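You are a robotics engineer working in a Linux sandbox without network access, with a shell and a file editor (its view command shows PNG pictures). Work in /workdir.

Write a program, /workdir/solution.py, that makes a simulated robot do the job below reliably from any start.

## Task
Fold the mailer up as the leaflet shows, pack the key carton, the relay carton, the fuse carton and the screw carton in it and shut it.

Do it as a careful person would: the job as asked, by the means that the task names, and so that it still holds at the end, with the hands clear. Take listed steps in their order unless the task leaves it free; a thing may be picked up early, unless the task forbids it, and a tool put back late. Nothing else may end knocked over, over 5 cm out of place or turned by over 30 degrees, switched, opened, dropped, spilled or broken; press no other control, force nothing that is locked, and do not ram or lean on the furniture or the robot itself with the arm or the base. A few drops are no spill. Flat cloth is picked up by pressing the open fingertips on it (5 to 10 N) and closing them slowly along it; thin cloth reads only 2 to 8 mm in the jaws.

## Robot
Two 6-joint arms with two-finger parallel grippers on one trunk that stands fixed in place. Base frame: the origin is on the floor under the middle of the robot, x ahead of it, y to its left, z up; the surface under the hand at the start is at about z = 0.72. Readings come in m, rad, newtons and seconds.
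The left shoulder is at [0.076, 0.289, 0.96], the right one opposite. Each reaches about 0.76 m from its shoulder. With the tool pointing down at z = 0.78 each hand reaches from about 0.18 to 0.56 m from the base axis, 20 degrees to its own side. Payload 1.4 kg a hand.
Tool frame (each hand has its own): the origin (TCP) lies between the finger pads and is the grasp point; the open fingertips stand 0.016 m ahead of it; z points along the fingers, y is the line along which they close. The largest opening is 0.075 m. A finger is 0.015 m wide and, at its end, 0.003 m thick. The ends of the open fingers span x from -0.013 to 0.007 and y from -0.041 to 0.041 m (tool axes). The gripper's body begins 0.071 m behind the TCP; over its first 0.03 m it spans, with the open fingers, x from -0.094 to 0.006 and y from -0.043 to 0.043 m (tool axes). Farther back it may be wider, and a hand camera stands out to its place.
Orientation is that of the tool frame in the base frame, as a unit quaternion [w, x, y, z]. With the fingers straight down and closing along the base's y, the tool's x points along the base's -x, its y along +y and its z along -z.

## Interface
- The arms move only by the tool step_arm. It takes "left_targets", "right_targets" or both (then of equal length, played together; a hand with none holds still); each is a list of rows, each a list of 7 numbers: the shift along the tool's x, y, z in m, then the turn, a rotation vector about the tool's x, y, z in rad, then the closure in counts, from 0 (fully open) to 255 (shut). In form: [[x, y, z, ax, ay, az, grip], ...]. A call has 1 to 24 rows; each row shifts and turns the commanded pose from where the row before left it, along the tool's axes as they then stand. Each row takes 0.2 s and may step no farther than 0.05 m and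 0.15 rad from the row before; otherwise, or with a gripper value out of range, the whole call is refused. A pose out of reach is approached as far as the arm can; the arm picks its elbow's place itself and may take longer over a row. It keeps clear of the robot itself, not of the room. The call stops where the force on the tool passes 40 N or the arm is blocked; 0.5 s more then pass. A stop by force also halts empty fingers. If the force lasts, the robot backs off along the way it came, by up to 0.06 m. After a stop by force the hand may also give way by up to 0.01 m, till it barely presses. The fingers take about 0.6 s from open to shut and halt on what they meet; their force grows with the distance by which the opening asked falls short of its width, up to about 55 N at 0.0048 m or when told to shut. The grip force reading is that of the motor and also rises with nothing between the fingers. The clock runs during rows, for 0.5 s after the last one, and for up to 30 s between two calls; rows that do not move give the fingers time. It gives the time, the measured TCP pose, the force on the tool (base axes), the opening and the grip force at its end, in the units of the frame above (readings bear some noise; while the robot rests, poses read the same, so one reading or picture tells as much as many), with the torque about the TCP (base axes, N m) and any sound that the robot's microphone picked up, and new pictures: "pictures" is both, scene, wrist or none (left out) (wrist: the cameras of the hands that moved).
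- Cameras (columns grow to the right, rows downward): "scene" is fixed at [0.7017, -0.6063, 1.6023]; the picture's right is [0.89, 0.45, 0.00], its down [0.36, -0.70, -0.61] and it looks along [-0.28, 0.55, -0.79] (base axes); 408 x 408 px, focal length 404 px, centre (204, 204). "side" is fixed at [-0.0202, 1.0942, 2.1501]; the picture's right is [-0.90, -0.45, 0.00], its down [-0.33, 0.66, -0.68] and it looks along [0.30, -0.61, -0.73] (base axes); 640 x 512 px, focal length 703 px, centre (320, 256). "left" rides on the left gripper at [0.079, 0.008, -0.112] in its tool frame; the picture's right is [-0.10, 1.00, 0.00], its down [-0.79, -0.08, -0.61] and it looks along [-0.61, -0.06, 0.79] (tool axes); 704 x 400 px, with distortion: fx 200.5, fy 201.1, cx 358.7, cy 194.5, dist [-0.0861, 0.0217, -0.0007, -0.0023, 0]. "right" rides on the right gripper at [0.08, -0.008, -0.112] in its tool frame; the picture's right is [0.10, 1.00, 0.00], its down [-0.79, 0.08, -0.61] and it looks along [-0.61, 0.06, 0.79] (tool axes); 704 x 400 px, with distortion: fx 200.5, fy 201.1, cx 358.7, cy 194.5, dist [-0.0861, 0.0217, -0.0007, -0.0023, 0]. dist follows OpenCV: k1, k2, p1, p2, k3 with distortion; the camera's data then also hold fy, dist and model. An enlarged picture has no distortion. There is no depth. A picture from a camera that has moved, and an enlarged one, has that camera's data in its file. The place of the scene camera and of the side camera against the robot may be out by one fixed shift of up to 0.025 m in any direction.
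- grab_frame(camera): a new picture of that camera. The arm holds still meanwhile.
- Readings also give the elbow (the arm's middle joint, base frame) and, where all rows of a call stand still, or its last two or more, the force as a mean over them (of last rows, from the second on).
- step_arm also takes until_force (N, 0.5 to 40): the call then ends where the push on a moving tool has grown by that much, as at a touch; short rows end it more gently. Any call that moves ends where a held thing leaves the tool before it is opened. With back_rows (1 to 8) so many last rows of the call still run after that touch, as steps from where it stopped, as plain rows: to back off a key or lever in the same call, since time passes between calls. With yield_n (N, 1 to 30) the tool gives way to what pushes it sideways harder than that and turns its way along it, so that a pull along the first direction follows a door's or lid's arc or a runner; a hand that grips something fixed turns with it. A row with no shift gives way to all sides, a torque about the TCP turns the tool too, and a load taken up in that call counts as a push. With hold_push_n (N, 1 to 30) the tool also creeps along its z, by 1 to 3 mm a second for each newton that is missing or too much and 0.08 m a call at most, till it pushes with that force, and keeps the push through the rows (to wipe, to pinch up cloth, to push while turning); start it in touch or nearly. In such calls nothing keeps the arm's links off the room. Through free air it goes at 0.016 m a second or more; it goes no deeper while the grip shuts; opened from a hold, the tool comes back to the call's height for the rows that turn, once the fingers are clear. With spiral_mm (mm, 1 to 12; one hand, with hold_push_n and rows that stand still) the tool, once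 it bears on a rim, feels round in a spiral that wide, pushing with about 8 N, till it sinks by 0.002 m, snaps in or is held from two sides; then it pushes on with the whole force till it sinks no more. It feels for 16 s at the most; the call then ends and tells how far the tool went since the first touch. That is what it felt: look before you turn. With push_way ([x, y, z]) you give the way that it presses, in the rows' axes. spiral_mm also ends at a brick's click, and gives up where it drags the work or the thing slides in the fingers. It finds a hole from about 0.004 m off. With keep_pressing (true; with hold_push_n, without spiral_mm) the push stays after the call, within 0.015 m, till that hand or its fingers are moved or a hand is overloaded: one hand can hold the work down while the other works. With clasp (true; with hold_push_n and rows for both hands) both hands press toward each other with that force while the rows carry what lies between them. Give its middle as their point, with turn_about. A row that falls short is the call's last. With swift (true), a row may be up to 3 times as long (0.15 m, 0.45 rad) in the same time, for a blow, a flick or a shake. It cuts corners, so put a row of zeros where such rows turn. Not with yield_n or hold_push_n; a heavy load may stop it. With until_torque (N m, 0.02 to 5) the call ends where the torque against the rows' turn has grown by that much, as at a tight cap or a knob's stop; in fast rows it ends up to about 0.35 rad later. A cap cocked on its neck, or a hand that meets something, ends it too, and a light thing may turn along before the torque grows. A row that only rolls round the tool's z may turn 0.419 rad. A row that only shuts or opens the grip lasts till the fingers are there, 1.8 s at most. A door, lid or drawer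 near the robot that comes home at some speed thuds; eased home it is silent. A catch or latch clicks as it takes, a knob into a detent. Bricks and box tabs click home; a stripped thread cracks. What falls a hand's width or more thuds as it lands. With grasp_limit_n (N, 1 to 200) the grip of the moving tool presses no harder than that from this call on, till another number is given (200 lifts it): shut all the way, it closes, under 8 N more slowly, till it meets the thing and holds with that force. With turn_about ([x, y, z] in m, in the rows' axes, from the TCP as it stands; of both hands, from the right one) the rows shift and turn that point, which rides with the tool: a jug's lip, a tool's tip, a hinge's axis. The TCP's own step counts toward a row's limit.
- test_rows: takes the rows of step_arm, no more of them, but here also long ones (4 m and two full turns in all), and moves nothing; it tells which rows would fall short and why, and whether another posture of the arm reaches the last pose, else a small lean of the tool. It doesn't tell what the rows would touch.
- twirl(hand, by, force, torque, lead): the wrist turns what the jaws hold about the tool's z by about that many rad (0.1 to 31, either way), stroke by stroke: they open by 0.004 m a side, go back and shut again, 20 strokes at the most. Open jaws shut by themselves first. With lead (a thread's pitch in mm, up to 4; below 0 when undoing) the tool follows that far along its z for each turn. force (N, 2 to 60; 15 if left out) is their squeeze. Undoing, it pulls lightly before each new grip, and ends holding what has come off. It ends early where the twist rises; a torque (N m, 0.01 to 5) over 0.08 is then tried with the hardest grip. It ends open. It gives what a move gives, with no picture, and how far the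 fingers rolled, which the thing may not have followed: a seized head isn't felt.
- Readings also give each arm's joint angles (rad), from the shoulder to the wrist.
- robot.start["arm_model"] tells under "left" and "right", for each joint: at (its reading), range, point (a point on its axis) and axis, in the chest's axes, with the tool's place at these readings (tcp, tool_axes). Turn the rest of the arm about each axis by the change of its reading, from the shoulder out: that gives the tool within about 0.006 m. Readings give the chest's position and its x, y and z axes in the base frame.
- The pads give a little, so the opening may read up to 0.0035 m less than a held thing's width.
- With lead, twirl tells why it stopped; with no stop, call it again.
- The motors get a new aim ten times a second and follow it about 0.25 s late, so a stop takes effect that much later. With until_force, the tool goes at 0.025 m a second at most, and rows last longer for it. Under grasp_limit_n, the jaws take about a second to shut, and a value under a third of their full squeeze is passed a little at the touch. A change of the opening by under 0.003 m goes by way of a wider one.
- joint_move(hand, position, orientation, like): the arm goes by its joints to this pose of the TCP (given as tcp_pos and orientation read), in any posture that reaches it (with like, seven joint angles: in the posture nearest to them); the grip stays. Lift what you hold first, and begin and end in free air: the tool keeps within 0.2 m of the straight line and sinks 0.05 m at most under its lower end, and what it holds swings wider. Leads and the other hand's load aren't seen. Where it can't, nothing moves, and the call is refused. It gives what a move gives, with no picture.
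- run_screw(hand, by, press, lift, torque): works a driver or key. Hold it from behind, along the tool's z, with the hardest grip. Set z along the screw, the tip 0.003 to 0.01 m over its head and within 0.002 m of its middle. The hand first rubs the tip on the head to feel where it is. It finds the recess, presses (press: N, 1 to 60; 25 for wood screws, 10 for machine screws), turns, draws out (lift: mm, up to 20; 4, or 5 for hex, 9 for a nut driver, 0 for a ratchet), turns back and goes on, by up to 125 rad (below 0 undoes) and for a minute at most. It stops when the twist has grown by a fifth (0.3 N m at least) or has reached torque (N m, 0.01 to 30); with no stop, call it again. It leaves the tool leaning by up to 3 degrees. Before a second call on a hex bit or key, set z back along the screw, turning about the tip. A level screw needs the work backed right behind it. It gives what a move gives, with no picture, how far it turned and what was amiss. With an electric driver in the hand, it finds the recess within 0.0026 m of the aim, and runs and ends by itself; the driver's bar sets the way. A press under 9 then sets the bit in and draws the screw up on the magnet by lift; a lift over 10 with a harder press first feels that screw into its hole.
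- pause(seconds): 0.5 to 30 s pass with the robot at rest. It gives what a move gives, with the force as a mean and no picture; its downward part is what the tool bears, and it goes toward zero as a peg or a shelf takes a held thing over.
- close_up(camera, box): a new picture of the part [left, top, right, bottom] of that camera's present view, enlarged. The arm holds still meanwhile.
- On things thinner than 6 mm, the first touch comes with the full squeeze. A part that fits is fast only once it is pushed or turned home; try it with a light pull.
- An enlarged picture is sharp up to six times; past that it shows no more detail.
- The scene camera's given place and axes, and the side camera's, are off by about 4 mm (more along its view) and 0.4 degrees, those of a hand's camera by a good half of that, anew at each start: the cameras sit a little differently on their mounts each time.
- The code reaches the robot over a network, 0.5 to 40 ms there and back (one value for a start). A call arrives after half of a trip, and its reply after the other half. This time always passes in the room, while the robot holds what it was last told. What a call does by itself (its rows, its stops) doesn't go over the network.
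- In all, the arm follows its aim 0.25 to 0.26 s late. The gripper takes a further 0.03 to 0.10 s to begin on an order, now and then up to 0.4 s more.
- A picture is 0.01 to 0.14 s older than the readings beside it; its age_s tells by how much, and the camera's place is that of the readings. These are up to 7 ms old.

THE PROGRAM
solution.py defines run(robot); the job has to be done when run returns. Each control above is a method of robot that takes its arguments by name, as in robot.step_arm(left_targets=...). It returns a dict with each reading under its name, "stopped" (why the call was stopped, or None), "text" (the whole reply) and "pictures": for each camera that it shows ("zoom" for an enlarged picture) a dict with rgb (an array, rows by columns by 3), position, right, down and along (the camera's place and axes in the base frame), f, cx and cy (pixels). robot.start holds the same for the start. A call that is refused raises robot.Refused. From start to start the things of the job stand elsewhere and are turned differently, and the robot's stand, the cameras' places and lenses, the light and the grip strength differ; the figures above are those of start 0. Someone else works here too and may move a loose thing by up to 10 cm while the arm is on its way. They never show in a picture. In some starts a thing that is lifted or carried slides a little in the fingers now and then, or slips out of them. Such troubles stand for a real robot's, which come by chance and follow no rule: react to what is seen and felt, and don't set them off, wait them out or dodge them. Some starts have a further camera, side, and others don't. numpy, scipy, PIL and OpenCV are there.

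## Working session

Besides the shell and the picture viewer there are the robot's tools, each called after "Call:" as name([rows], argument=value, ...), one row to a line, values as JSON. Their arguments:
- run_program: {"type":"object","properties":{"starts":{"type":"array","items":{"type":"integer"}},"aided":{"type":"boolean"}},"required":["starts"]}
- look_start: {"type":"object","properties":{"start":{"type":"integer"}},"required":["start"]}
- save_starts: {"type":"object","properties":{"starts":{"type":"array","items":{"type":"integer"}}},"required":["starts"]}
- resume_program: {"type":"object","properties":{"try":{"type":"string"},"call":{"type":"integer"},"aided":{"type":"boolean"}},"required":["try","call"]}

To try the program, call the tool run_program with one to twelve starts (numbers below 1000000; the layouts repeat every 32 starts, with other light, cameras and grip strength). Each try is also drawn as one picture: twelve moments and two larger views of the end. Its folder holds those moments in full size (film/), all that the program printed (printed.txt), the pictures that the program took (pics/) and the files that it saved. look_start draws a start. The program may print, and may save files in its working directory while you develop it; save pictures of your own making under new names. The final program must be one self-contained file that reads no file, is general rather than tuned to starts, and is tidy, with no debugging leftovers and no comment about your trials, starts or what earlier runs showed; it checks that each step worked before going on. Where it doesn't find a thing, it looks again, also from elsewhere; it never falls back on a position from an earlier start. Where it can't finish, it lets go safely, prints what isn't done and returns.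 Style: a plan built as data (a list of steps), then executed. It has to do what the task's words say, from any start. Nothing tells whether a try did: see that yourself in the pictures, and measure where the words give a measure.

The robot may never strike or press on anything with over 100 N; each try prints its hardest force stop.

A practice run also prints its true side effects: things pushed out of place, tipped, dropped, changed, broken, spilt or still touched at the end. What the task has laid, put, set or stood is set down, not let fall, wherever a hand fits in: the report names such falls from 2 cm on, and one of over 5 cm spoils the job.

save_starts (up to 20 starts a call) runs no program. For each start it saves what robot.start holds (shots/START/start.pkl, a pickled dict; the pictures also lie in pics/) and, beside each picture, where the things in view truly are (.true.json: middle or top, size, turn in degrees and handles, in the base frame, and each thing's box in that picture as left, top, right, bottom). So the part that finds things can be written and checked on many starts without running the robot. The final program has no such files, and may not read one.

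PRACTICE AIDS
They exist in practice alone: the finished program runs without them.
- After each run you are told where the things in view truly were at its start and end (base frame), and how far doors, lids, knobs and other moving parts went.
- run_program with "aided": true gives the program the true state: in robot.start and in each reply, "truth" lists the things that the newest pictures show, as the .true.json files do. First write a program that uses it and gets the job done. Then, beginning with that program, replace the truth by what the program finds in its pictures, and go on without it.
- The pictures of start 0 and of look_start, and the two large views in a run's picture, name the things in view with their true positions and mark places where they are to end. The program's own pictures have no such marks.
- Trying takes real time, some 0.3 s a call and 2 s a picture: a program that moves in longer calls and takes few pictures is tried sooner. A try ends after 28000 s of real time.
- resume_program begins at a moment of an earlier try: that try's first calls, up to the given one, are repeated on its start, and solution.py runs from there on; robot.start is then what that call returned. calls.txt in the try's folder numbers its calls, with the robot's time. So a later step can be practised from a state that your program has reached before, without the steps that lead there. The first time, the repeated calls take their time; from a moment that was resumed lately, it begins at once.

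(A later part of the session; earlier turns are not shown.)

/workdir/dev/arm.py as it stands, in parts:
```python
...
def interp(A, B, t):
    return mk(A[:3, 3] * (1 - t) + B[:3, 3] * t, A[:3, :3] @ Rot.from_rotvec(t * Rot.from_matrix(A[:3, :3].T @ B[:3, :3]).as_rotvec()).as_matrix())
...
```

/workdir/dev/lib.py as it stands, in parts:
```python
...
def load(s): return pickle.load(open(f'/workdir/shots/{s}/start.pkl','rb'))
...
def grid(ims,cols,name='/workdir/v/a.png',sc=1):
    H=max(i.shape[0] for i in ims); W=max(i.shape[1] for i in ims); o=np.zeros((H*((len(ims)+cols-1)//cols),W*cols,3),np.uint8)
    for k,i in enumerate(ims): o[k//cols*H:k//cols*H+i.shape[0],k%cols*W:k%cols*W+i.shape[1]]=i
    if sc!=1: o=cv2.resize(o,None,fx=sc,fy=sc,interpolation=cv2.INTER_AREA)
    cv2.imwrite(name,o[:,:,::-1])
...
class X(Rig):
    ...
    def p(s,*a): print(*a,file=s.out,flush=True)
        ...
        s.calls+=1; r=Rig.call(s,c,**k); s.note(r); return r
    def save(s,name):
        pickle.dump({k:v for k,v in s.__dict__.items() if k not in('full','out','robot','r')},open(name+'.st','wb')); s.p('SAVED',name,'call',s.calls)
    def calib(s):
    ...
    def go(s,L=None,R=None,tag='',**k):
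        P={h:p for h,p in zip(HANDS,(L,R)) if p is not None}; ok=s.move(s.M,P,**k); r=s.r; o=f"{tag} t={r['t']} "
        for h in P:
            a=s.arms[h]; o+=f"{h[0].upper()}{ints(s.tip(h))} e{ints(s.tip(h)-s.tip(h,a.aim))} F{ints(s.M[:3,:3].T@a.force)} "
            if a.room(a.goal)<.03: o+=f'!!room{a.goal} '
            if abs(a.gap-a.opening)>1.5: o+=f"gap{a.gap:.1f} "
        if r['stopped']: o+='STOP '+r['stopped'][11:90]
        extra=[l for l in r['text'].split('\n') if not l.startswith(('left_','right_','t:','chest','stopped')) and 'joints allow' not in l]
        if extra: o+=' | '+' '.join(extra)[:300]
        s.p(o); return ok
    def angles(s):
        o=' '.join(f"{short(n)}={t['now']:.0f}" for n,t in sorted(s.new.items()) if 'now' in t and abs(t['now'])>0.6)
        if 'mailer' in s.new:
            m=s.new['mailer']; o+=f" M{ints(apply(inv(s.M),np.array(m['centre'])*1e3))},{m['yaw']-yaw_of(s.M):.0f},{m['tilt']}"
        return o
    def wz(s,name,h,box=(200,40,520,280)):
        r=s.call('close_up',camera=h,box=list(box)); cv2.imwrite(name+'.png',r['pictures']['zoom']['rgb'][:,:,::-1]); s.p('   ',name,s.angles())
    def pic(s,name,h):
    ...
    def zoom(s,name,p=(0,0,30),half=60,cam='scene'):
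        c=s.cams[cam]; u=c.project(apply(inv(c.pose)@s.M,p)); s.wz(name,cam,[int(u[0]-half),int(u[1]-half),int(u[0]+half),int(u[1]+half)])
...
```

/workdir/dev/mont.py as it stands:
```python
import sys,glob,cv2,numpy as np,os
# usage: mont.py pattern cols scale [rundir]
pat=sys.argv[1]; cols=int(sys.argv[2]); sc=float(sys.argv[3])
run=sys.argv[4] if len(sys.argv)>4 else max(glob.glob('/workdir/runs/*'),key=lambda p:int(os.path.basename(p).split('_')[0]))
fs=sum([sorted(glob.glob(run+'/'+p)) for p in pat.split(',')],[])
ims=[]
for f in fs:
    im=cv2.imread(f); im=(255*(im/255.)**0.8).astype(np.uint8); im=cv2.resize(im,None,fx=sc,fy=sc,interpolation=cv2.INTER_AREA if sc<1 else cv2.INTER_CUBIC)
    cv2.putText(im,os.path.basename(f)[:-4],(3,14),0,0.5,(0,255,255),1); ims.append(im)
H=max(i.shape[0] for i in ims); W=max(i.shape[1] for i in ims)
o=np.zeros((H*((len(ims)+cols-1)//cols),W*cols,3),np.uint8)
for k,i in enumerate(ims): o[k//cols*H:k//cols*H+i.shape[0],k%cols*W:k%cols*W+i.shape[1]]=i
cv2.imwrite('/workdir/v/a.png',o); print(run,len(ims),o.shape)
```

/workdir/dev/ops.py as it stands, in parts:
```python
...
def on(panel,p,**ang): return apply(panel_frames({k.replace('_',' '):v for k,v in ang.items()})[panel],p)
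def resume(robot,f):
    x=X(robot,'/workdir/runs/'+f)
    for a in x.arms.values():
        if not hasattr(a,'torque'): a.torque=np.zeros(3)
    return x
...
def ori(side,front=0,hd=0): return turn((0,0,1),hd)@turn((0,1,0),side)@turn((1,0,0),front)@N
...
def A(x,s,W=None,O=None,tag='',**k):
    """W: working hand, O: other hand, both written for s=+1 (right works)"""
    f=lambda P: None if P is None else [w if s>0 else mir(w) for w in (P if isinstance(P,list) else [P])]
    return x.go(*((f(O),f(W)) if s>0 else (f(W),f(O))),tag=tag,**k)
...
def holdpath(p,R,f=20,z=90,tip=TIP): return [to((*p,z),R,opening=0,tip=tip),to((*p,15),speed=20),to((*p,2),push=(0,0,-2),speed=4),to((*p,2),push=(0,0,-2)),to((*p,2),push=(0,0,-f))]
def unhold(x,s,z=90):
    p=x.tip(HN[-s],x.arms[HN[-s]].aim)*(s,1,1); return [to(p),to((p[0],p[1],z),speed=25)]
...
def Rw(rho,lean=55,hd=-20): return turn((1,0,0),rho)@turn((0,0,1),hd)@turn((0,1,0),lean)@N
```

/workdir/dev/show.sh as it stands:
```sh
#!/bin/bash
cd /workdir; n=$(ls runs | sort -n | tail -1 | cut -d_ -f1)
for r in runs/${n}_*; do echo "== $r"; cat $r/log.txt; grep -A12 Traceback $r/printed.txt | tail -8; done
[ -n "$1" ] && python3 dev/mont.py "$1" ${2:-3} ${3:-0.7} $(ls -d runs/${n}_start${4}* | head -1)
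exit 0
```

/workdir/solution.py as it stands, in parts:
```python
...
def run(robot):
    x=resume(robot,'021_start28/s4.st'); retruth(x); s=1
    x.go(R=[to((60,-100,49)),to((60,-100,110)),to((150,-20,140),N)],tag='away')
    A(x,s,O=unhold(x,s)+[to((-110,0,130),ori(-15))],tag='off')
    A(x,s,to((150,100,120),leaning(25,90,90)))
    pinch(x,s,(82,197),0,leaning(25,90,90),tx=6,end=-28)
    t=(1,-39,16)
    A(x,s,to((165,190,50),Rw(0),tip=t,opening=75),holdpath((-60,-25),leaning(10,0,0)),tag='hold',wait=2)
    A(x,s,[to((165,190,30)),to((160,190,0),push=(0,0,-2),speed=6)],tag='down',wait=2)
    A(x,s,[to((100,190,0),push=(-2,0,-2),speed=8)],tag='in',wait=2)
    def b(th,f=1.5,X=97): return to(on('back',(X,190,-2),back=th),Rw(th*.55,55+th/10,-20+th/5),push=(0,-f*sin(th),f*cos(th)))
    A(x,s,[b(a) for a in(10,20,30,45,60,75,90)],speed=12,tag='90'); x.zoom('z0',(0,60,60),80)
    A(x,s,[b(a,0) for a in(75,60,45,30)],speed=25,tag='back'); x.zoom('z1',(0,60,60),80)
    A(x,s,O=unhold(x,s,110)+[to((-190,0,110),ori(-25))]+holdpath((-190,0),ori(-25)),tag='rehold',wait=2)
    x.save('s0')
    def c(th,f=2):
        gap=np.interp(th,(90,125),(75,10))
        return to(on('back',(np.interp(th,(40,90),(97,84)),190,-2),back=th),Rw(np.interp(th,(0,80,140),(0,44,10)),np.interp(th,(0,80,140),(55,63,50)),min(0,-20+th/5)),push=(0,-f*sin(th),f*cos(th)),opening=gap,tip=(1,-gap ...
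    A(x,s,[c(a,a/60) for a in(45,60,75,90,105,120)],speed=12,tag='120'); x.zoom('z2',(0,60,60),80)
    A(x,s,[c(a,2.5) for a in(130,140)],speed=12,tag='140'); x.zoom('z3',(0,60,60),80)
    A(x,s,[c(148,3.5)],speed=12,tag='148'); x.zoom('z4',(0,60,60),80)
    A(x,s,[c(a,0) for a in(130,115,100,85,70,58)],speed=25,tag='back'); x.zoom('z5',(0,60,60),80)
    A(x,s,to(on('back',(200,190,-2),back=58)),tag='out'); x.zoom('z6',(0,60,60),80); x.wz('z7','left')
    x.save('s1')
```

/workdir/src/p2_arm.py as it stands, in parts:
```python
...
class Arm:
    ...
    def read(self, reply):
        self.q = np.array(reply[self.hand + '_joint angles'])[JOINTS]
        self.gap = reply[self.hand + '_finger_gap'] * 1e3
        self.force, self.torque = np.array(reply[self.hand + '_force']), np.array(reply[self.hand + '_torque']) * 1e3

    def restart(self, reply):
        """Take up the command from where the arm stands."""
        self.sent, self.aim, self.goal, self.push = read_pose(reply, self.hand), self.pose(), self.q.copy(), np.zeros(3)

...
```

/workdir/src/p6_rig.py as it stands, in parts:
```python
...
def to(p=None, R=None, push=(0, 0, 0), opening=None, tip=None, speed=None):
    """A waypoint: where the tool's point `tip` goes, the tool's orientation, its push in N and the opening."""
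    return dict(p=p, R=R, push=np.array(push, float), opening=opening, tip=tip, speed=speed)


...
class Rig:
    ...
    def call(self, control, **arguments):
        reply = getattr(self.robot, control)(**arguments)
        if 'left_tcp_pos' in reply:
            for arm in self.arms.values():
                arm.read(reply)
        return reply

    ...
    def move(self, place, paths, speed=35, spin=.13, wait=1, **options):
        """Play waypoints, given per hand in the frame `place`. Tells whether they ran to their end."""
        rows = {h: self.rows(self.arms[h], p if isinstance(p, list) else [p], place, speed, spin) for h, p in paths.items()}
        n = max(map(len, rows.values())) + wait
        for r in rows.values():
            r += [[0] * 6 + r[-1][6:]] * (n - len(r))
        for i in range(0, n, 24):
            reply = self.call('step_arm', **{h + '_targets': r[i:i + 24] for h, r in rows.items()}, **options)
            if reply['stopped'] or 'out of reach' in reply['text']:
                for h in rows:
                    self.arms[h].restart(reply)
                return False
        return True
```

View /workdir/v/a.png

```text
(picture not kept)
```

```bash
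cd /workdir; grep -n -B32 -A18 "passed its limit" runs/027_start28/full.txt | cut -c1-420 | head -70
```

```text
254-right_force: [-1.3, -1.8, 4.4]
255-right_mean force: [-0.77, -2.19, 3.99]
256-right_torque: [-0.14, 0.06, 0.0]
257-right_finger_gap: 0.0747
258-right_grasp_force: 0.1
259-right_joint angles: [-0.246, 1.248, 0.0, 1.026, 0.688, 0.627, 0.171]
260-right_elbow: [0.3227, -0.3675, 1.0435]
261-right joints allow a turn about the tool's z of: [1.92, -2.269]
262-chest position: [-0.0004, -0.0002, 0.9601]
263-chest axes: [[1.0, 0.0, 0.0004], [0.0, 1.0, 0.0], [-0.0004, 0.0, 1.0]]
264-
265-t: 158.4
266-left_tcp_pos: [0.3491, -0.0503, 0.7411]
267-left_orientation: [0.044, 0.682, 0.728, -0.066]
268-left_force: [0.1, 0.8, 3.9]
269-left_torque: [0.0, -0.01, 0.06]
270-left_finger_gap: 0.0002
271-left_grasp_force: 38.4
272-left_joint angles: [0.892, 0.997, 0.0, 1.299, 0.742, 1.452, -0.607]
273-left_elbow: [0.2138, 0.114, 1.1045]
274-right_tcp_pos: [0.5667, -0.2697, 0.7619]
275-right_orientation: [0.104, 0.149, 0.877, 0.445]
276-right_force: [-0.5, 0.4, -0.7]
277-right_torque: [0.0, 0.01, 0.01]
278-right_finger_gap: 0.0749
279-right_grasp_force: 0.0
280-right_joint angles: [-0.218, 1.211, 0.0, 1.096, 0.588, 0.646, 0.243]
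281-right_elbow: [0.3235, -0.357, 1.052]
282-right joints allow a turn about the tool's z of: [1.745, -2.269]
283-chest position: [-0.0001, -0.0002, 0.9601]
284-chest axes: [[1.0, 0.0, 0.0001], [0.0, 1.0, 0.0], [-0.0001, 0.0, 1.0]]
285-stops so far: 1, the hardest at 40 N
286:stopped in row 5 (right hand): the force on the tool passed its limit at 40 N (the readings are from after the stop); the commanded pose is now the measured one
287-
288-t: 163.3
289-left_tcp_pos: [0.3496, -0.0521, 0.7478]
290-left_orientation: [0.047, 0.683, 0.726, -0.065]
291-left_force: [-1.4, 0.0, 1.5]
292-left_torque: [0.02, 0.01, 0.04]
293-left_finger_gap: 0.0002
294-left_grasp_force: 38.1
295-left_joint angles: [0.895, 0.983, 0.0, 1.297, 0.75, 1.454, -0.607]
296-left_elbow: [0.2106, 0.1132, 1.1043]
297-right_tcp_pos: [0.4047, -0.2159, 0.875]
298-right_orientation: [0.378, -0.209, 0.766, 0.477]
299-right_force: [0.2, 0.2, -0.8]
300-right_torque: [-0.07, 0.02, -0.03]
301-right_finger_gap: 0.0749
302-right_grasp_force: 0.1
303-right_joint angles: [-0.208, 0.358, 0.0, 2.337, -0.18, 0.326, -0.284]
304-right_elbow: [0.169, -0.3237, 1.2061]
```

```bash
cd /workdir; python3 - <<'EOF'
import re
s=open('src/p6_rig.py').read()
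s=s.replace("""                for h in rows:
                    self.arms[h].restart(reply)""","""                for arm in self.arms.values():
                    arm.restart(reply)""")
open('src/p6_rig.py','w').write(s)
s=open('dev/lib.py').read()
s=s.replace("""    def save(s,name):
        pickle.dump({k:v for k,v in s.__dict__.items() if k not in('full','out','robot','r')},open(name+'.st','wb')); s.p('SAVED',name,'call',s.calls)""",
"""    def save(s,name=None):
        for c in s.cams.values(): c.rgb=c.image=None
        pickle.dump({k:v for k,v in s.__dict__.items() if k not in('full','out','robot','r')},open(f'c{s.calls}.st','wb'))""")
s=s.replace("""o=f"{tag} t={r['t']} \"""","""o=f"#{s.calls} {tag} \"""")
s=s.replace("'stopped')) and","'stopped','stops so')) and")
s=s.replace("        s.p(o); return ok","        s.p(o); s.save(); return ok")
s=s.replace("cv2.imwrite(name+'.png',r['pictures']['zoom']['rgb'][:,:,::-1]); s.p('   ',name,s.angles())","cv2.imwrite(name+'.png',r['pictures']['zoom']['rgb'][:,:,::-1]); s.p('   ',name,s.angles()); s.save()")
open('dev/lib.py','w').write(s)
s=open('dev/ops.py').read()
s=s.replace("""def resume(robot,f):
    x=X(robot,'/workdir/runs/'+f)""","""def resume(robot,f,n=None):
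    x=X(robot,'/workdir/runs/'+f if n is None else glob.glob(f'/workdir/runs/{f}*/c{n}.st')[0])""")
open('dev/ops.py','w').write(s)
s=open('dev/mont.py').read()
s=s.replace("H=max(i.shape[0]","hh=ims[0].shape[0]; ims=[cv2.resize(i,None,fx=min(1,ims[0].shape[1]*1.4/i.shape[1]),fy=min(1,ims[0].shape[1]*1.4/i.shape[1]),interpolation=cv2.INTER_AREA) for i in ims]\nH=max(i.shape[0]")
open('dev/mont.py','w').write(s)
s=open('solution.py').read()
s=s.replace("""    A(x,s,[to((165,190,30)),to((160,190,0),push=(0,0,-2),speed=6)],tag='down',wait=2)
    A(x,s,[to((100,190,0),push=(-2,0,-2),speed=8)],tag='in',wait=2)
""","""    A(x,s,[to((165,190,30)),to((160,190,3),speed=6)],tag='down',wait=2); x.wz('y0','right')
    A(x,s,[to((120,190,3),speed=8),to((97,190,3),push=(-2,0,0),speed=8)],tag='in',wait=2); x.wz('y1','right')
""").replace("    x.save('s0')\n","").replace("    x.save('s1')\n","")
open('solution.py','w').write(s)
EOF
grep -n "o=f" dev/lib.py
```

```text
57:        P={h:p for h,p in zip(HANDS,(L,R)) if p is not None}; ok=s.move(s.M,P,**k); r=s.r; o=f"#{s.calls} {tag} "
```

Call:
resume_program(try="021_start28", call=62, aided=true)

```text
start 28: the program ran to its end; ended at 185 s after 32 calls; force stops 1, the hardest at 40 N; side effects: kit box left inner is still touched; picture: runs/028_start28/film.png
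truly, at the start (base frame, m): mailer middle [0.373, -0.12, 0.721], turned -91.0 degrees; key carton middle [0.305, 0.154, 0.728], turned -101.0 degrees; mailer inside top [0.377, -0.12, 0.723], turned -91.0 degrees; relay carton middle [0.5, 0.094, 0.73], turned -6.0 degrees; fuse carton middle [0.466, -0.332, 0.728], turned -17.0 degrees; screw carton middle [0.334, -0.416, 0.728], turned -169.0 degrees; mailer left front ear middle [0.283, 0.009, 0.721], turned to -0.0 degrees (shut 90.0, open 0.0); mailer left outer wall middle [0.375, 0.015, 0.721], turned to 0.0 degrees (shut 90.0, open 0.0); mailer left wall top middle [0.376, 0.05, 0.721], turned to 0.0 degrees (shut 90.0, open 0.0); mailer right front ear middle [0.28, -0.246, 0.721], turned to -0.0 degrees (shut 90.0, open 0.0); mailer front wall middle [0.28, -0.119, 0.721], turned to 0.0 degrees (shut 90.0, open 0.0); mailer right outer wall middle [0.371, -0.255, 0.721], turned to 0.0 degrees (shut 90.0, open 0.0); mailer left inner wall middle [0.376, 0.084, 0.721], turned to 0.0 degrees (shut 90.0, open 0.0); mailer right wall top middle [0.371, -0.29, 0.721], turned to 0.0 degrees (shut 90.0, open 0.0); mailer right inner wall middle [0.37, -0.324, 0.721], turned to 0.0 degrees (shut 90.0, open 0.0); mailer right back ear middle [0.463, -0.249, 0.721], turned to 0.0 degrees (shut 90.0, open 0.0)
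truly, at the end (base frame, m): mailer middle [0.375, -0.12, 0.722], turned -91.0 degrees; key carton middle [0.305, 0.154, 0.728], turned -101.0 degrees; mailer inside top [0.379, -0.121, 0.723], turned -91.0 degrees; relay carton middle [0.5, 0.094, 0.73], turned -6.0 degrees; fuse carton middle [0.479, -0.328, 0.728], turned -11.0 degrees; screw carton middle [0.334, -0.416, 0.728], turned -169.0 degrees; mailer left inner wall middle [0.379, 0.084, 0.721], turned to 0.5 degrees (shut 90.0, open 0.0); mailer left wall top middle [0.379, 0.049, 0.721], turned to -0.2 degrees (shut 90.0, open 0.0); mailer left outer wall middle [0.378, 0.014, 0.722], turned to -0.2 degrees (shut 90.0, open 0.0); mailer left front ear middle [0.305, 0.008, 0.75], turned to -12.4 degrees (shut 90.0, open 0.0); mailer left back ear middle [0.469, 0.005, 0.722], turned to 0.7 degrees (shut 90.0, open 0.0); mailer right back ear middle [0.464, -0.25, 0.722], turned to 0.0 degrees (shut 90.0, open 0.0); mailer right lid wing middle [0.558, -0.237, 0.734], turned to 30.6 degrees (shut 90.0, open 0.0); mailer right inner wall middle [0.37, -0.325, 0.722], turned to -0.1 degrees (shut 90.0, open 0.0); mailer right wall top middle [0.371, -0.29, 0.722], turned to -0.1 degrees (shut 90.0, open 0.0); mailer right outer wall middle [0.372, -0.255, 0.722], turned to 0.1 degrees (shut 90.0, open 0.0)
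truly, parts that move: mailer left front ear turns from 90 (shut) to 0 (open) degrees: -0 at the start, -12.4 to -0 on the way, -12.4 at the end; mailer left outer wall turns from 90 (shut) to 0 (open) degrees: 0 at the start, -0.2 to 0.1 on the way, -0.2 at the end; mailer left wall top turns from 90 (shut) to 0 (open) degrees: 0 at the start, -0.2 to 0 on the way, -0.2 at the end; mailer right front ear turns from 90 (shut) to 0 (open) degrees: -0 at the start, -12.3 to -0 on the way, -12.2 at the end; mailer front wall turns from 90 (shut) to 0 (open) degrees: 0 at the start, 0 to 92.8 on the way, 79.7 at the end; mailer right outer wall turns from 90 (shut) to 0 (open) degrees: 0 at the start, 0 to 0.1 on the way, 0.1 at the end; mailer left inner wall turns from 90 (shut) to 0 (open) degrees: 0 at the start, 0 to 0.5 on the way, 0.5 at the end; mailer right wall top turns from 90 (shut) to 0 (open) degrees: 0 at the start, -0.1 to 0 on the way, -0.1 at the end
```

```bash
cd /workdir; dev/show.sh 'z*.png' 4 0.7
```

```text
== runs/028_start28
#63 away R[150,-20,139] e[0,0,-1] F[-1,-2,0] 
#64 off L[-110,1,132] e[0,1,2] F[0,-2,0] 
#65  R[150,99,118] e[0,-1,-2] F[0,-1,0] 
#66 press R[85,193,-1] e[3,-4,-3] F[-1,1,22] 
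#67 pinch R[84,192,-1] e[2,-5,-3] F[0,0,22] gap70.5 
#68 roll R[77,194,0] e[-5,-3,-2] F[0,-1,21] gap54.3 
#69 roll R[76,194,-2] e[-6,-3,-4] F[-1,0,19] gap52.9 
#70 open R[87,193,3] e[5,-4,0] F[0,-2,9] 
#71 up R[87,195,48] e[5,-2,-2] F[0,0,0] 
#73 hold L[-61,-26,5] e[-1,-1,3] F[-1,-2,24] R[166,189,50] e[1,-1,0] F[-2,-1,0] 
#74 down R[161,188,2] e[1,-2,-1] F[1,-1,-1] 
    y0 F=80 lfe=-12 rlw=9 M[-3,0,1],1,0
#76 in R[145,191,2] e[0,0,0] F[0,-1,0] STOP row 5 (right hand): the force on the tool passed its limit at 40 N (the reading
    y1 F=80 lfe=-12 rlw=9 M[-3,0,1],1,0
#78 90 R[95,56,126] e[-2,-8,-3] F[0,0,-1] 
    z0 B=-1 F=80 lbe=1 lfe=-12 rfe=-12 M[-3,-2,2],1,0
#80 back R[98,174,65] e[1,0,2] F[0,-1,1] 
    z1 B=-1 F=80 lbe=1 lfe=-12 rlw=31 M[-3,-2,2],1,0
#83 rehold L[-194,-1,1] e[-4,-1,-1] F[-1,-1,24] 
#84 120 R[83,-13,109] e[-1,-13,-6] F[0,0,0] 
    z2 F=80 lbe=1 lfe=-12 rfe=-12 M[-3,-2,2],1,0
#86 140 R[86,-48,81] e[2,-13,-6] F[-1,0,0] 
    z3 F=80 lbe=1 lfe=-12 rfe=-12 M[-3,-2,2],1,0
#88 148 R[89,-62,62] e[5,-16,-10] F[-1,0,1] 
    z4 F=80 lbe=1 lfe=-12 rfe=-12 M[-3,-2,2],1,0
#90 back R[92,132,108] e[0,0,0] F[0,-1,0] 
    z5 lbe=1 lfe=-12 rlw=31 M[-3,-2,2],1,0
#92 out R[201,133,109] e[1,1,1] F[0,0,0] 
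    z6 lbe=1 lfe=-12 rlw=31 M[-3,-2,2],1,0
    z7 lbe=1 lfe=-12 rlw=31 M[-3,-2,2],1,0
runs/028_start28 8 (572, 1600, 3)
```

View /workdir/v/a.png

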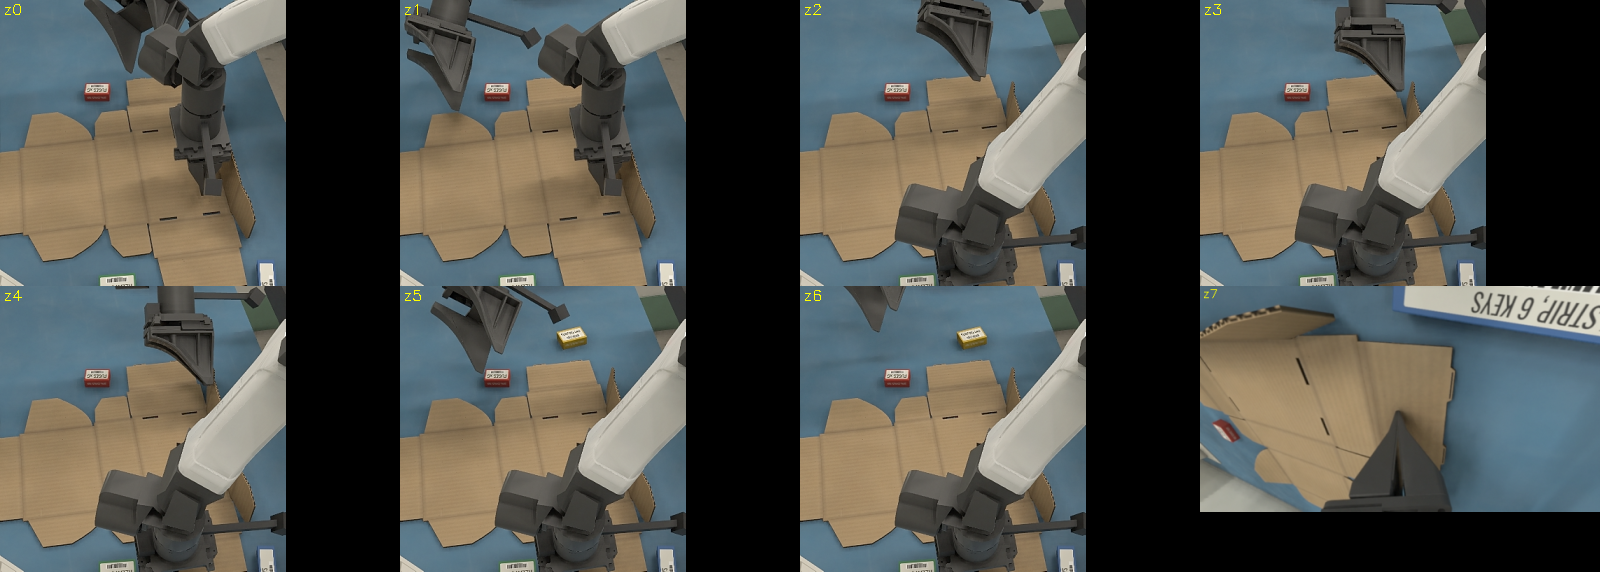

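```bash
cd /workdir; python3 dev/mont.py 'y*.png' 2 1; python3 - <<'EOF'
import sys; sys.path.insert(0,'dev')
from ops import *
for r in('028','027'):
  for f in sorted(glob.glob(f'runs/{r}*/c*.st'),key=lambda p:int(p.split('/c')[-1][:-3]))[:16]:
    d=pickle.load(open(f,'rb')); print(f,d['th']['fuse carton']['centre'],'fuse carton' in d['new'], d['arms']['right'].q)
EOF
sed -n 60,80p runs/028_start28/calls.txt | cut -c1-250
```

```text
/workdir/runs/028_start28 2 (397, 1408, 3)
runs/028_start28/c63.st [0.466, -0.332, 0.728] True [-0.03  0.32  1.88  0.94  1.55 -0.07]
runs/028_start28/c64.st [0.466, -0.332, 0.728] True [-0.03  0.32  1.88  0.94  1.55 -0.07]
runs/028_start28/c65.st [0.466, -0.332, 0.728] True [-0.03  0.39  1.89  0.42  1.55 -0.06]
runs/028_start28/c66.st [0.466, -0.332, 0.728] True [0.1  0.97 1.44 0.32 1.58 0.06]
runs/028_start28/c67.st [0.466, -0.332, 0.728] True [0.1  0.97 1.44 0.32 1.58 0.06]
runs/028_start28/c68.st [0.466, -0.332, 0.728] True [0.14 0.98 1.4  0.36 1.65 0.07]
runs/028_start28/c69.st [0.466, -0.332, 0.728] True [0.3  1.09 1.18 0.56 2.09 0.07]
runs/028_start28/c70.st [0.466, -0.332, 0.728] True [0.3  1.08 1.18 0.57 2.14 0.06]
runs/028_start28/c71.st [0.466, -0.332, 0.728] True [0.3  1.   1.15 0.68 2.14 0.06]
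runs/028_start28/c73.st [0.466, -0.332, 0.728] True [-0.25  1.16  0.99  0.8   0.62  0.16]
runs/028_start28/c74.st [0.466, -0.332, 0.728] True [-0.24  1.24  1.03  0.66  0.62  0.17]
runs/028_start28/c75.st [0.466, -0.332, 0.728] True [-0.24  1.24  1.03  0.66  0.62  0.17]
runs/028_start28/c76.st [0.466, -0.332, 0.728] True [-0.21  1.22  1.09  0.58  0.63  0.24]
runs/028_start28/c77.st [0.466, -0.332, 0.728] True [-0.21  1.22  1.09  0.58  0.63  0.24]
runs/028_start28/c78.st [0.479, -0.328, 0.728] True [-0.21  0.36  2.32 -0.13  0.32 -0.32]
runs/028_start28/c79.st [0.479, -0.328, 0.728] True [-0.21  0.36  2.32 -0.13  0.32 -0.32]
60 88.3 s close_up
61 118.9 s pause
62 118.9 s close_up
63 123.0 s step_arm
64 126.1 s step_arm
65 127.7 s step_arm
66 132.0 s step_arm
67 137.7 s step_arm
68 141.2 s step_arm
69 144.1 s step_arm
70 145.8 s step_arm
71 147.1 s step_arm
72 152.7 s step_arm
73 154.2 s step_arm
74 156.3 s step_arm
75 156.3 s close_up
76 157.7 s step_arm
77 157.7 s close_up
78 162.6 s step_arm
79 162.6 s close_up
80 164.9 s step_arm
```

View /workdir/v/a.png

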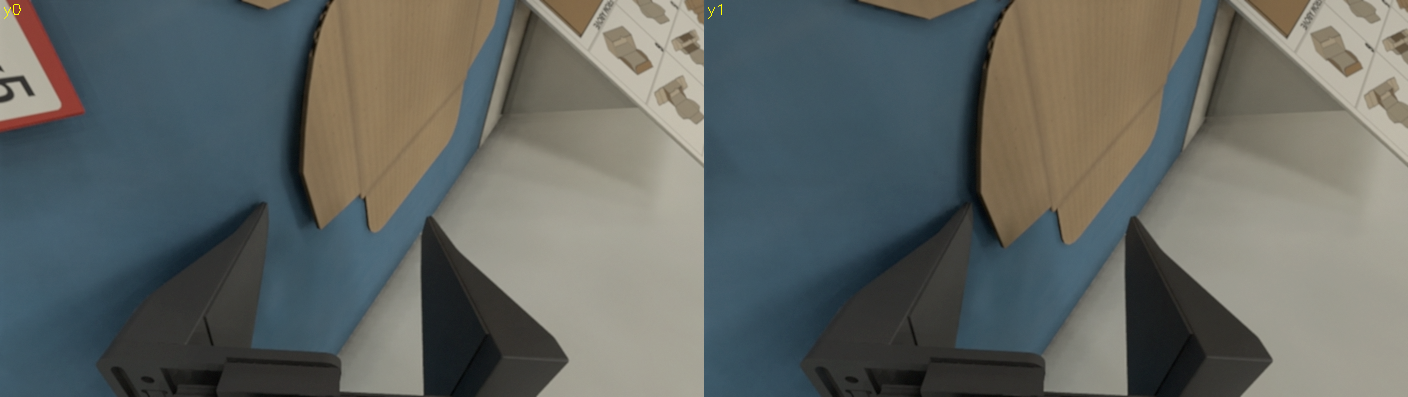

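```bash
cd /workdir; cat > solution.py <<'EOF'
import sys; sys.path.insert(0,'/workdir/dev')
from ops import *
def run(robot):
    x=resume(robot,'028',75); s=1
    for X_ in (150,142,135,128,115,97):
        ok=A(x,s,[to((X_,190,3),push=(-1,0,0),speed=3)],tag=f'in{X_}',wait=1)
        if X_ in(142,135,115) or not ok: x.wz(f'y{200-X_}','right',(260,100,440,220))
        if not ok: return
    def b(th,f=1.5,X=97): return to(on('back',(X,190,-2),back=th),Rw(th*.55,55+th/10,-20+th/5),push=(0,-f*sin(th),f*cos(th)))
    for a in (5,10,20,30,45,60):
        A(x,s,b(a),speed=12,tag=f'{a}'); x.zoom(f'z{a:02d}',(150,110,40),45); x.p(x.th['fuse carton']['centre'])
EOF
```

```text
(no output)
```

Call:
resume_program(try="028_start28", call=75, aided=true)

```text
start 28: the program ran to its end; ended at 172 s after 21 calls; force stops 0; side effects: kit box is still touched; kit box right dust is still touched; picture: runs/029_start28/film.png
truly, at the start (base frame, m): mailer middle [0.373, -0.12, 0.721], turned -91.0 degrees; key carton middle [0.305, 0.154, 0.728], turned -101.0 degrees; mailer inside top [0.377, -0.12, 0.723], turned -91.0 degrees; relay carton middle [0.5, 0.094, 0.73], turned -6.0 degrees; fuse carton middle [0.466, -0.332, 0.728], turned -17.0 degrees; screw carton middle [0.334, -0.416, 0.728], turned -169.0 degrees; mailer left front ear middle [0.283, 0.009, 0.721], turned to -0.0 degrees (shut 90.0, open 0.0); mailer left outer wall middle [0.375, 0.015, 0.721], turned to 0.0 degrees (shut 90.0, open 0.0); mailer left wall top middle [0.376, 0.05, 0.721], turned to 0.0 degrees (shut 90.0, open 0.0); mailer right front ear middle [0.28, -0.246, 0.721], turned to -0.0 degrees (shut 90.0, open 0.0); mailer front wall middle [0.28,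 -0.119, 0.721], turned to 0.0 degrees (shut 90.0, open 0.0); mailer right outer wall middle [0.371, -0.255, 0.721], turned to 0.0 degrees (shut 90.0, open 0.0); mailer left inner wall middle [0.376, 0.084, 0.721], turned to 0.0 degrees (shut 90.0, open 0.0); mailer right wall top middle [0.371, -0.29, 0.721], turned to 0.0 degrees (shut 90.0, open 0.0); mailer right inner wall middle [0.37, -0.324, 0.721], turned to 0.0 degrees (shut 90.0, open 0.0); mailer right back ear middle [0.463, -0.249, 0.721], turned to 0.0 degrees (shut 90.0, open 0.0)
truly, at the end (base frame, m): mailer middle [0.377, -0.12, 0.721], turned -91.0 degrees; key carton middle [0.305, 0.154, 0.728], turned -101.0 degrees; mailer inside top [0.381, -0.12, 0.723], turned -91.0 degrees; relay carton middle [0.5, 0.094, 0.73], turned -6.0 degrees; fuse carton middle [0.466, -0.332, 0.728], turned -17.0 degrees; screw carton middle [0.334, -0.416, 0.728], turned -169.0 degrees; mailer right lid wing middle [0.498, -0.233, 0.829], turned to 31.4 degrees (shut 90.0, open 0.0); mailer left outer wall middle [0.379, 0.015, 0.722], turned to 0.1 degrees (shut 90.0, open 0.0); mailer left front ear middle [0.306, 0.008, 0.75], turned to -12.2 degrees (shut 90.0, open 0.0); mailer front wall middle [0.31, -0.119, 0.752], turned to 79.6 degrees (shut 90.0, open 0.0); mailer left wall top middle [0.379, 0.05, 0.722], turned to -0.1 degrees (shut 90.0, open 0.0); mailer lid middle [0.51, -0.121, 0.821], turned to 7.1 degrees (shut 90.0, open 0.0); mailer right back ear middle [0.456, -0.248, 0.745], turned to 0.2 degrees (shut 90.0, open 0.0); mailer left back ear middle [0.459, 0.007, 0.745], turned to 0.0 degrees (shut 90.0, open 0.0); mailer back wall middle [0.458, -0.121, 0.746], turned to 50.9 degrees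 (shut 90.0, open 0.0); mailer tuck flap middle [0.556, -0.122, 0.896], turned to 0.3 degrees (shut 90.0, open 0.0)
truly, parts that move: mailer left front ear turns from 90 (shut) to 0 (open) degrees: -0 at the start, -12.3 to -0 on the way, -12.2 at the end; mailer left outer wall turns from 90 (shut) to 0 (open) degrees: 0 at the start, 0 to 0.1 on the way, 0.1 at the end; mailer left wall top turns from 90 (shut) to 0 (open) degrees: 0 at the start, -0.1 to 0 on the way, -0.1 at the end; mailer right front ear turns from 90 (shut) to 0 (open) degrees: -0 at the start, -12.3 to -0 on the way, -12.2 at the end; mailer front wall turns from 90 (shut) to 0 (open) degrees: 0 at the start, 0 to 92.8 on the way, 79.6 at the end; mailer right outer wall turns from 90 (shut) to 0 (open) degrees: 0 at the start, 0 to 0 on the way, 0 at the end; mailer left inner wall turns from 90 (shut) to 0 (open) degrees: 0 at the start, 0 to 0 on the way, -0 at the end; mailer right wall top turns from 90 (shut) to 0 (open) degrees: 0 at the start, -0.1 to 0 on the way, -0.1 at the end
```

```bash
cd /workdir; dev/show.sh 'z*.png,y*.png' 3 0.9
```

```text
== runs/029_start28
#76 in150 R[148,188,3] e[-2,-2,0] F[2,3,0] 
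#77 in142 R[139,188,3] e[-3,-2,0] F[1,1,-1] 
    y58 F=80 lfe=-12 rlw=9 M[-3,0,1],1,0
#79 in135 R[134,188,2] e[-1,-2,-1] F[1,2,-1] 
    y65 F=80 lfe=-12 rlw=9 M[-3,0,1],1,0
#81 in128 R[130,188,2] e[2,-2,-1] F[2,3,-2] 
#82 in115 R[120,190,2] e[5,0,-1] F[2,3,-1] 
    y85 F=80 lfe=-12 rlw=18 M[-3,0,1],1,0
#84 in97 R[107,191,2] e[10,1,-1] F[3,1,0] 
#85 5 R[106,191,6] e[9,1,-4] F[2,3,-1] 
    z05 B=2 F=80 lfe=-12 rlw=24 M[-3,0,1],1,0
[0.466, -0.332, 0.728]
#87 10 R[104,189,16] e[7,0,-4] F[1,2,-2] 
    z10 B=5 F=80 lfe=-12 lid=2 rlw=27 M[-3,0,1],1,0
[0.466, -0.332, 0.728]
#89 20 R[103,183,36] e[6,0,-6] F[0,1,-2] 
    z20 B=11 F=80 lfe=-12 lid=4 rlw=33 M[-3,0,1],1,0
[0.466, -0.332, 0.728]
#91 30 R[102,175,53] e[5,0,-9] F[1,3,-3] 
    z30 B=19 F=80 lfe=-12 lid=7 rlw=33 M[-3,0,1],1,0
[0.466, -0.332, 0.728]
#93 45 R[102,155,81] e[5,1,-9] F[1,2,-3] 
    z45 B=34 F=80 lfe=-12 lid=7 rlw=32 M[-3,0,1],1,0
[0.466, -0.332, 0.728]
#95 60 R[102,129,102] e[5,0,-9] F[1,3,-3] 
    z60 B=51 F=80 lfe=-12 lid=7 rlw=31 M[-3,0,1],1,0
[0.466, -0.332, 0.728]
runs/029_start28 9 (1101, 1542, 3)
```

View /workdir/v/a.png

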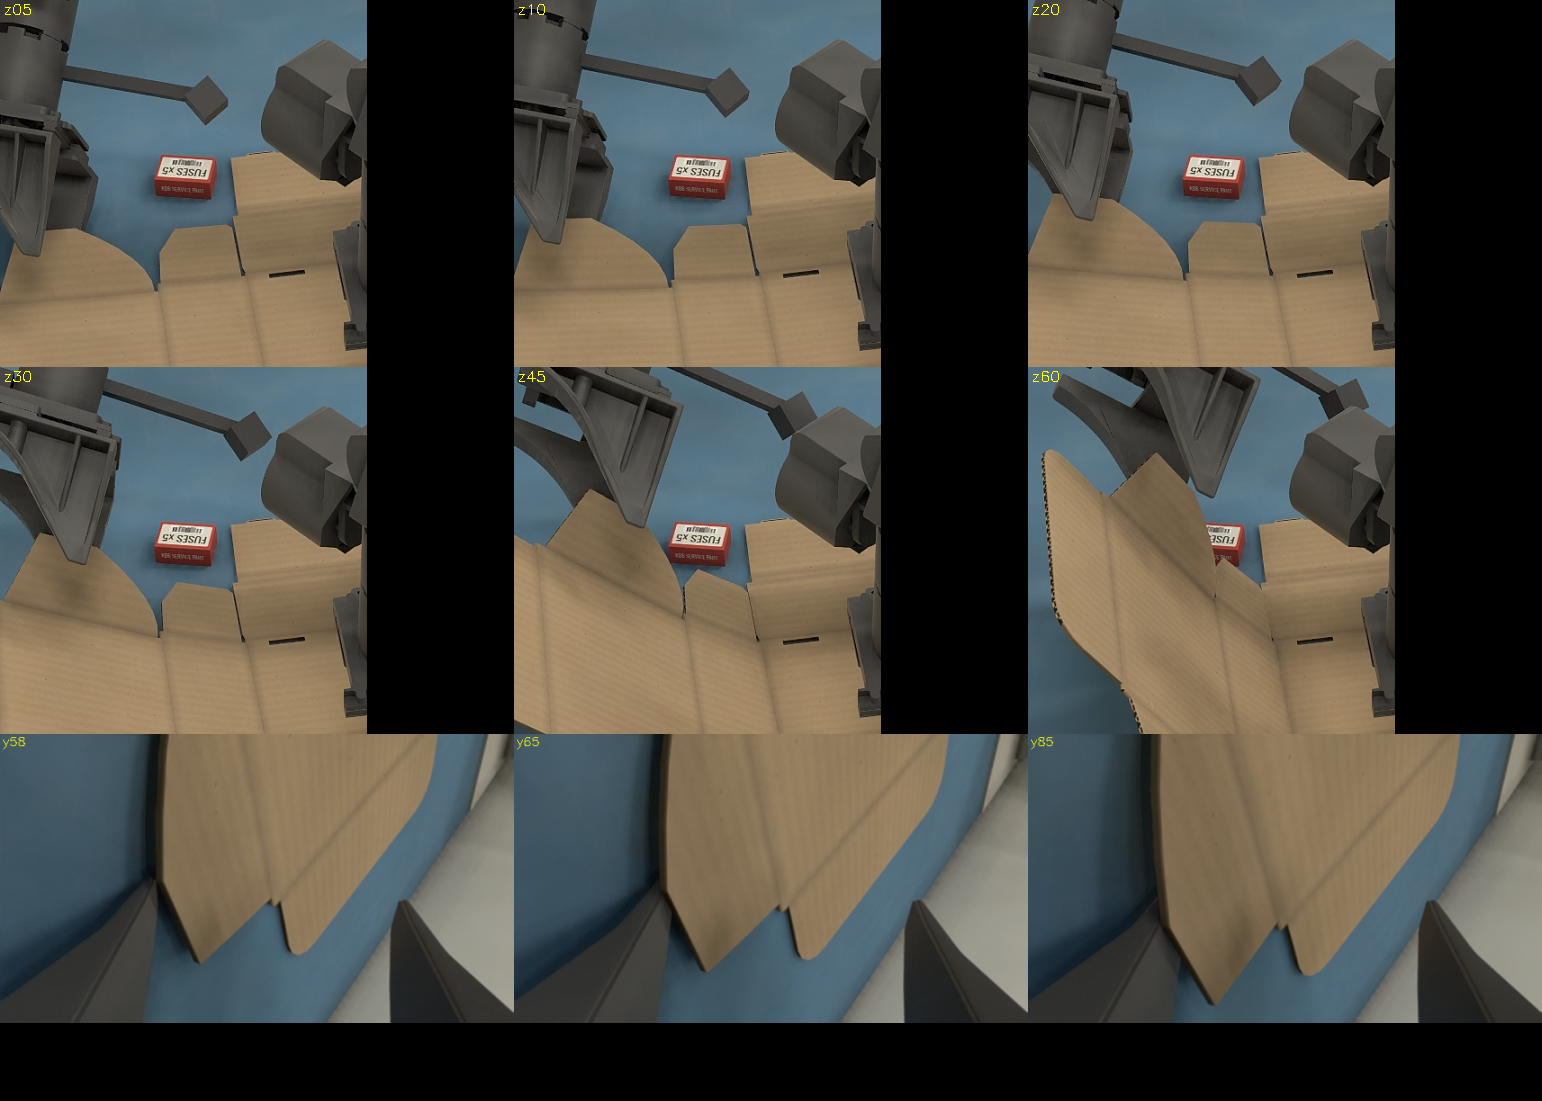

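```bash
cd /workdir; cat > solution.py <<'EOF'
import sys; sys.path.insert(0,'/workdir/dev')
from ops import *
def run(robot):
    x=resume(robot,'029',96); s=1
    def b(th,f=1.5,X=97): return to(on('back',(X,190,-2),back=th),Rw(th*.55,55+th/10,-20+th/5),push=(0,-f*sin(th),f*cos(th)))
    A(x,s,[b(a) for a in(75,90)],speed=12,tag='90'); x.zoom('z0',(0,60,60),80)
    A(x,s,[b(a,0) for a in(75,60,45,35)],speed=25,tag='back'); x.zoom('z1',(0,60,60),80)
    A(x,s,O=unhold(x,s,110)+[to((-190,0,110),ori(-25))]+holdpath((-190,0),ori(-25)),tag='rehold',wait=2)
    def c(th,f=2):
        gap=np.interp(th,(90,125),(75,10))
        return to(on('back',(np.interp(th,(40,90),(97,84)),190,-2),back=th),Rw(np.interp(th,(0,80,140),(0,44,10)),np.interp(th,(0,80,140),(55,63,50)),min(0,-20+th/5)),push=(0,-f*sin(th),f*cos(th)),opening=gap,tip=(1,-gap/2-1.5,16))
    A(x,s,[c(a,a/60) for a in(45,60,75,90,105,120)],speed=12,tag='120'); x.zoom('z2',(0,60,60),80)
    A(x,s,[c(a,2.5) for a in(130,140)],speed=12,tag='140'); x.zoom('z3',(0,60,60),80)
    A(x,s,[c(148,3.5)],speed=12,tag='148'); x.zoom('z4',(0,60,60),80)
    A(x,s,[c(a,0) for a in(130,115,100,85,70,58)],speed=25,tag='back'); x.zoom('z5',(0,60,60),80)
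    A(x,s,to(on('back',(200,190,-2),back=58)),tag='out'); x.zoom('z6',(0,60,60),80); x.wz('z7','left')
EOF
```

```text
(no output)
```

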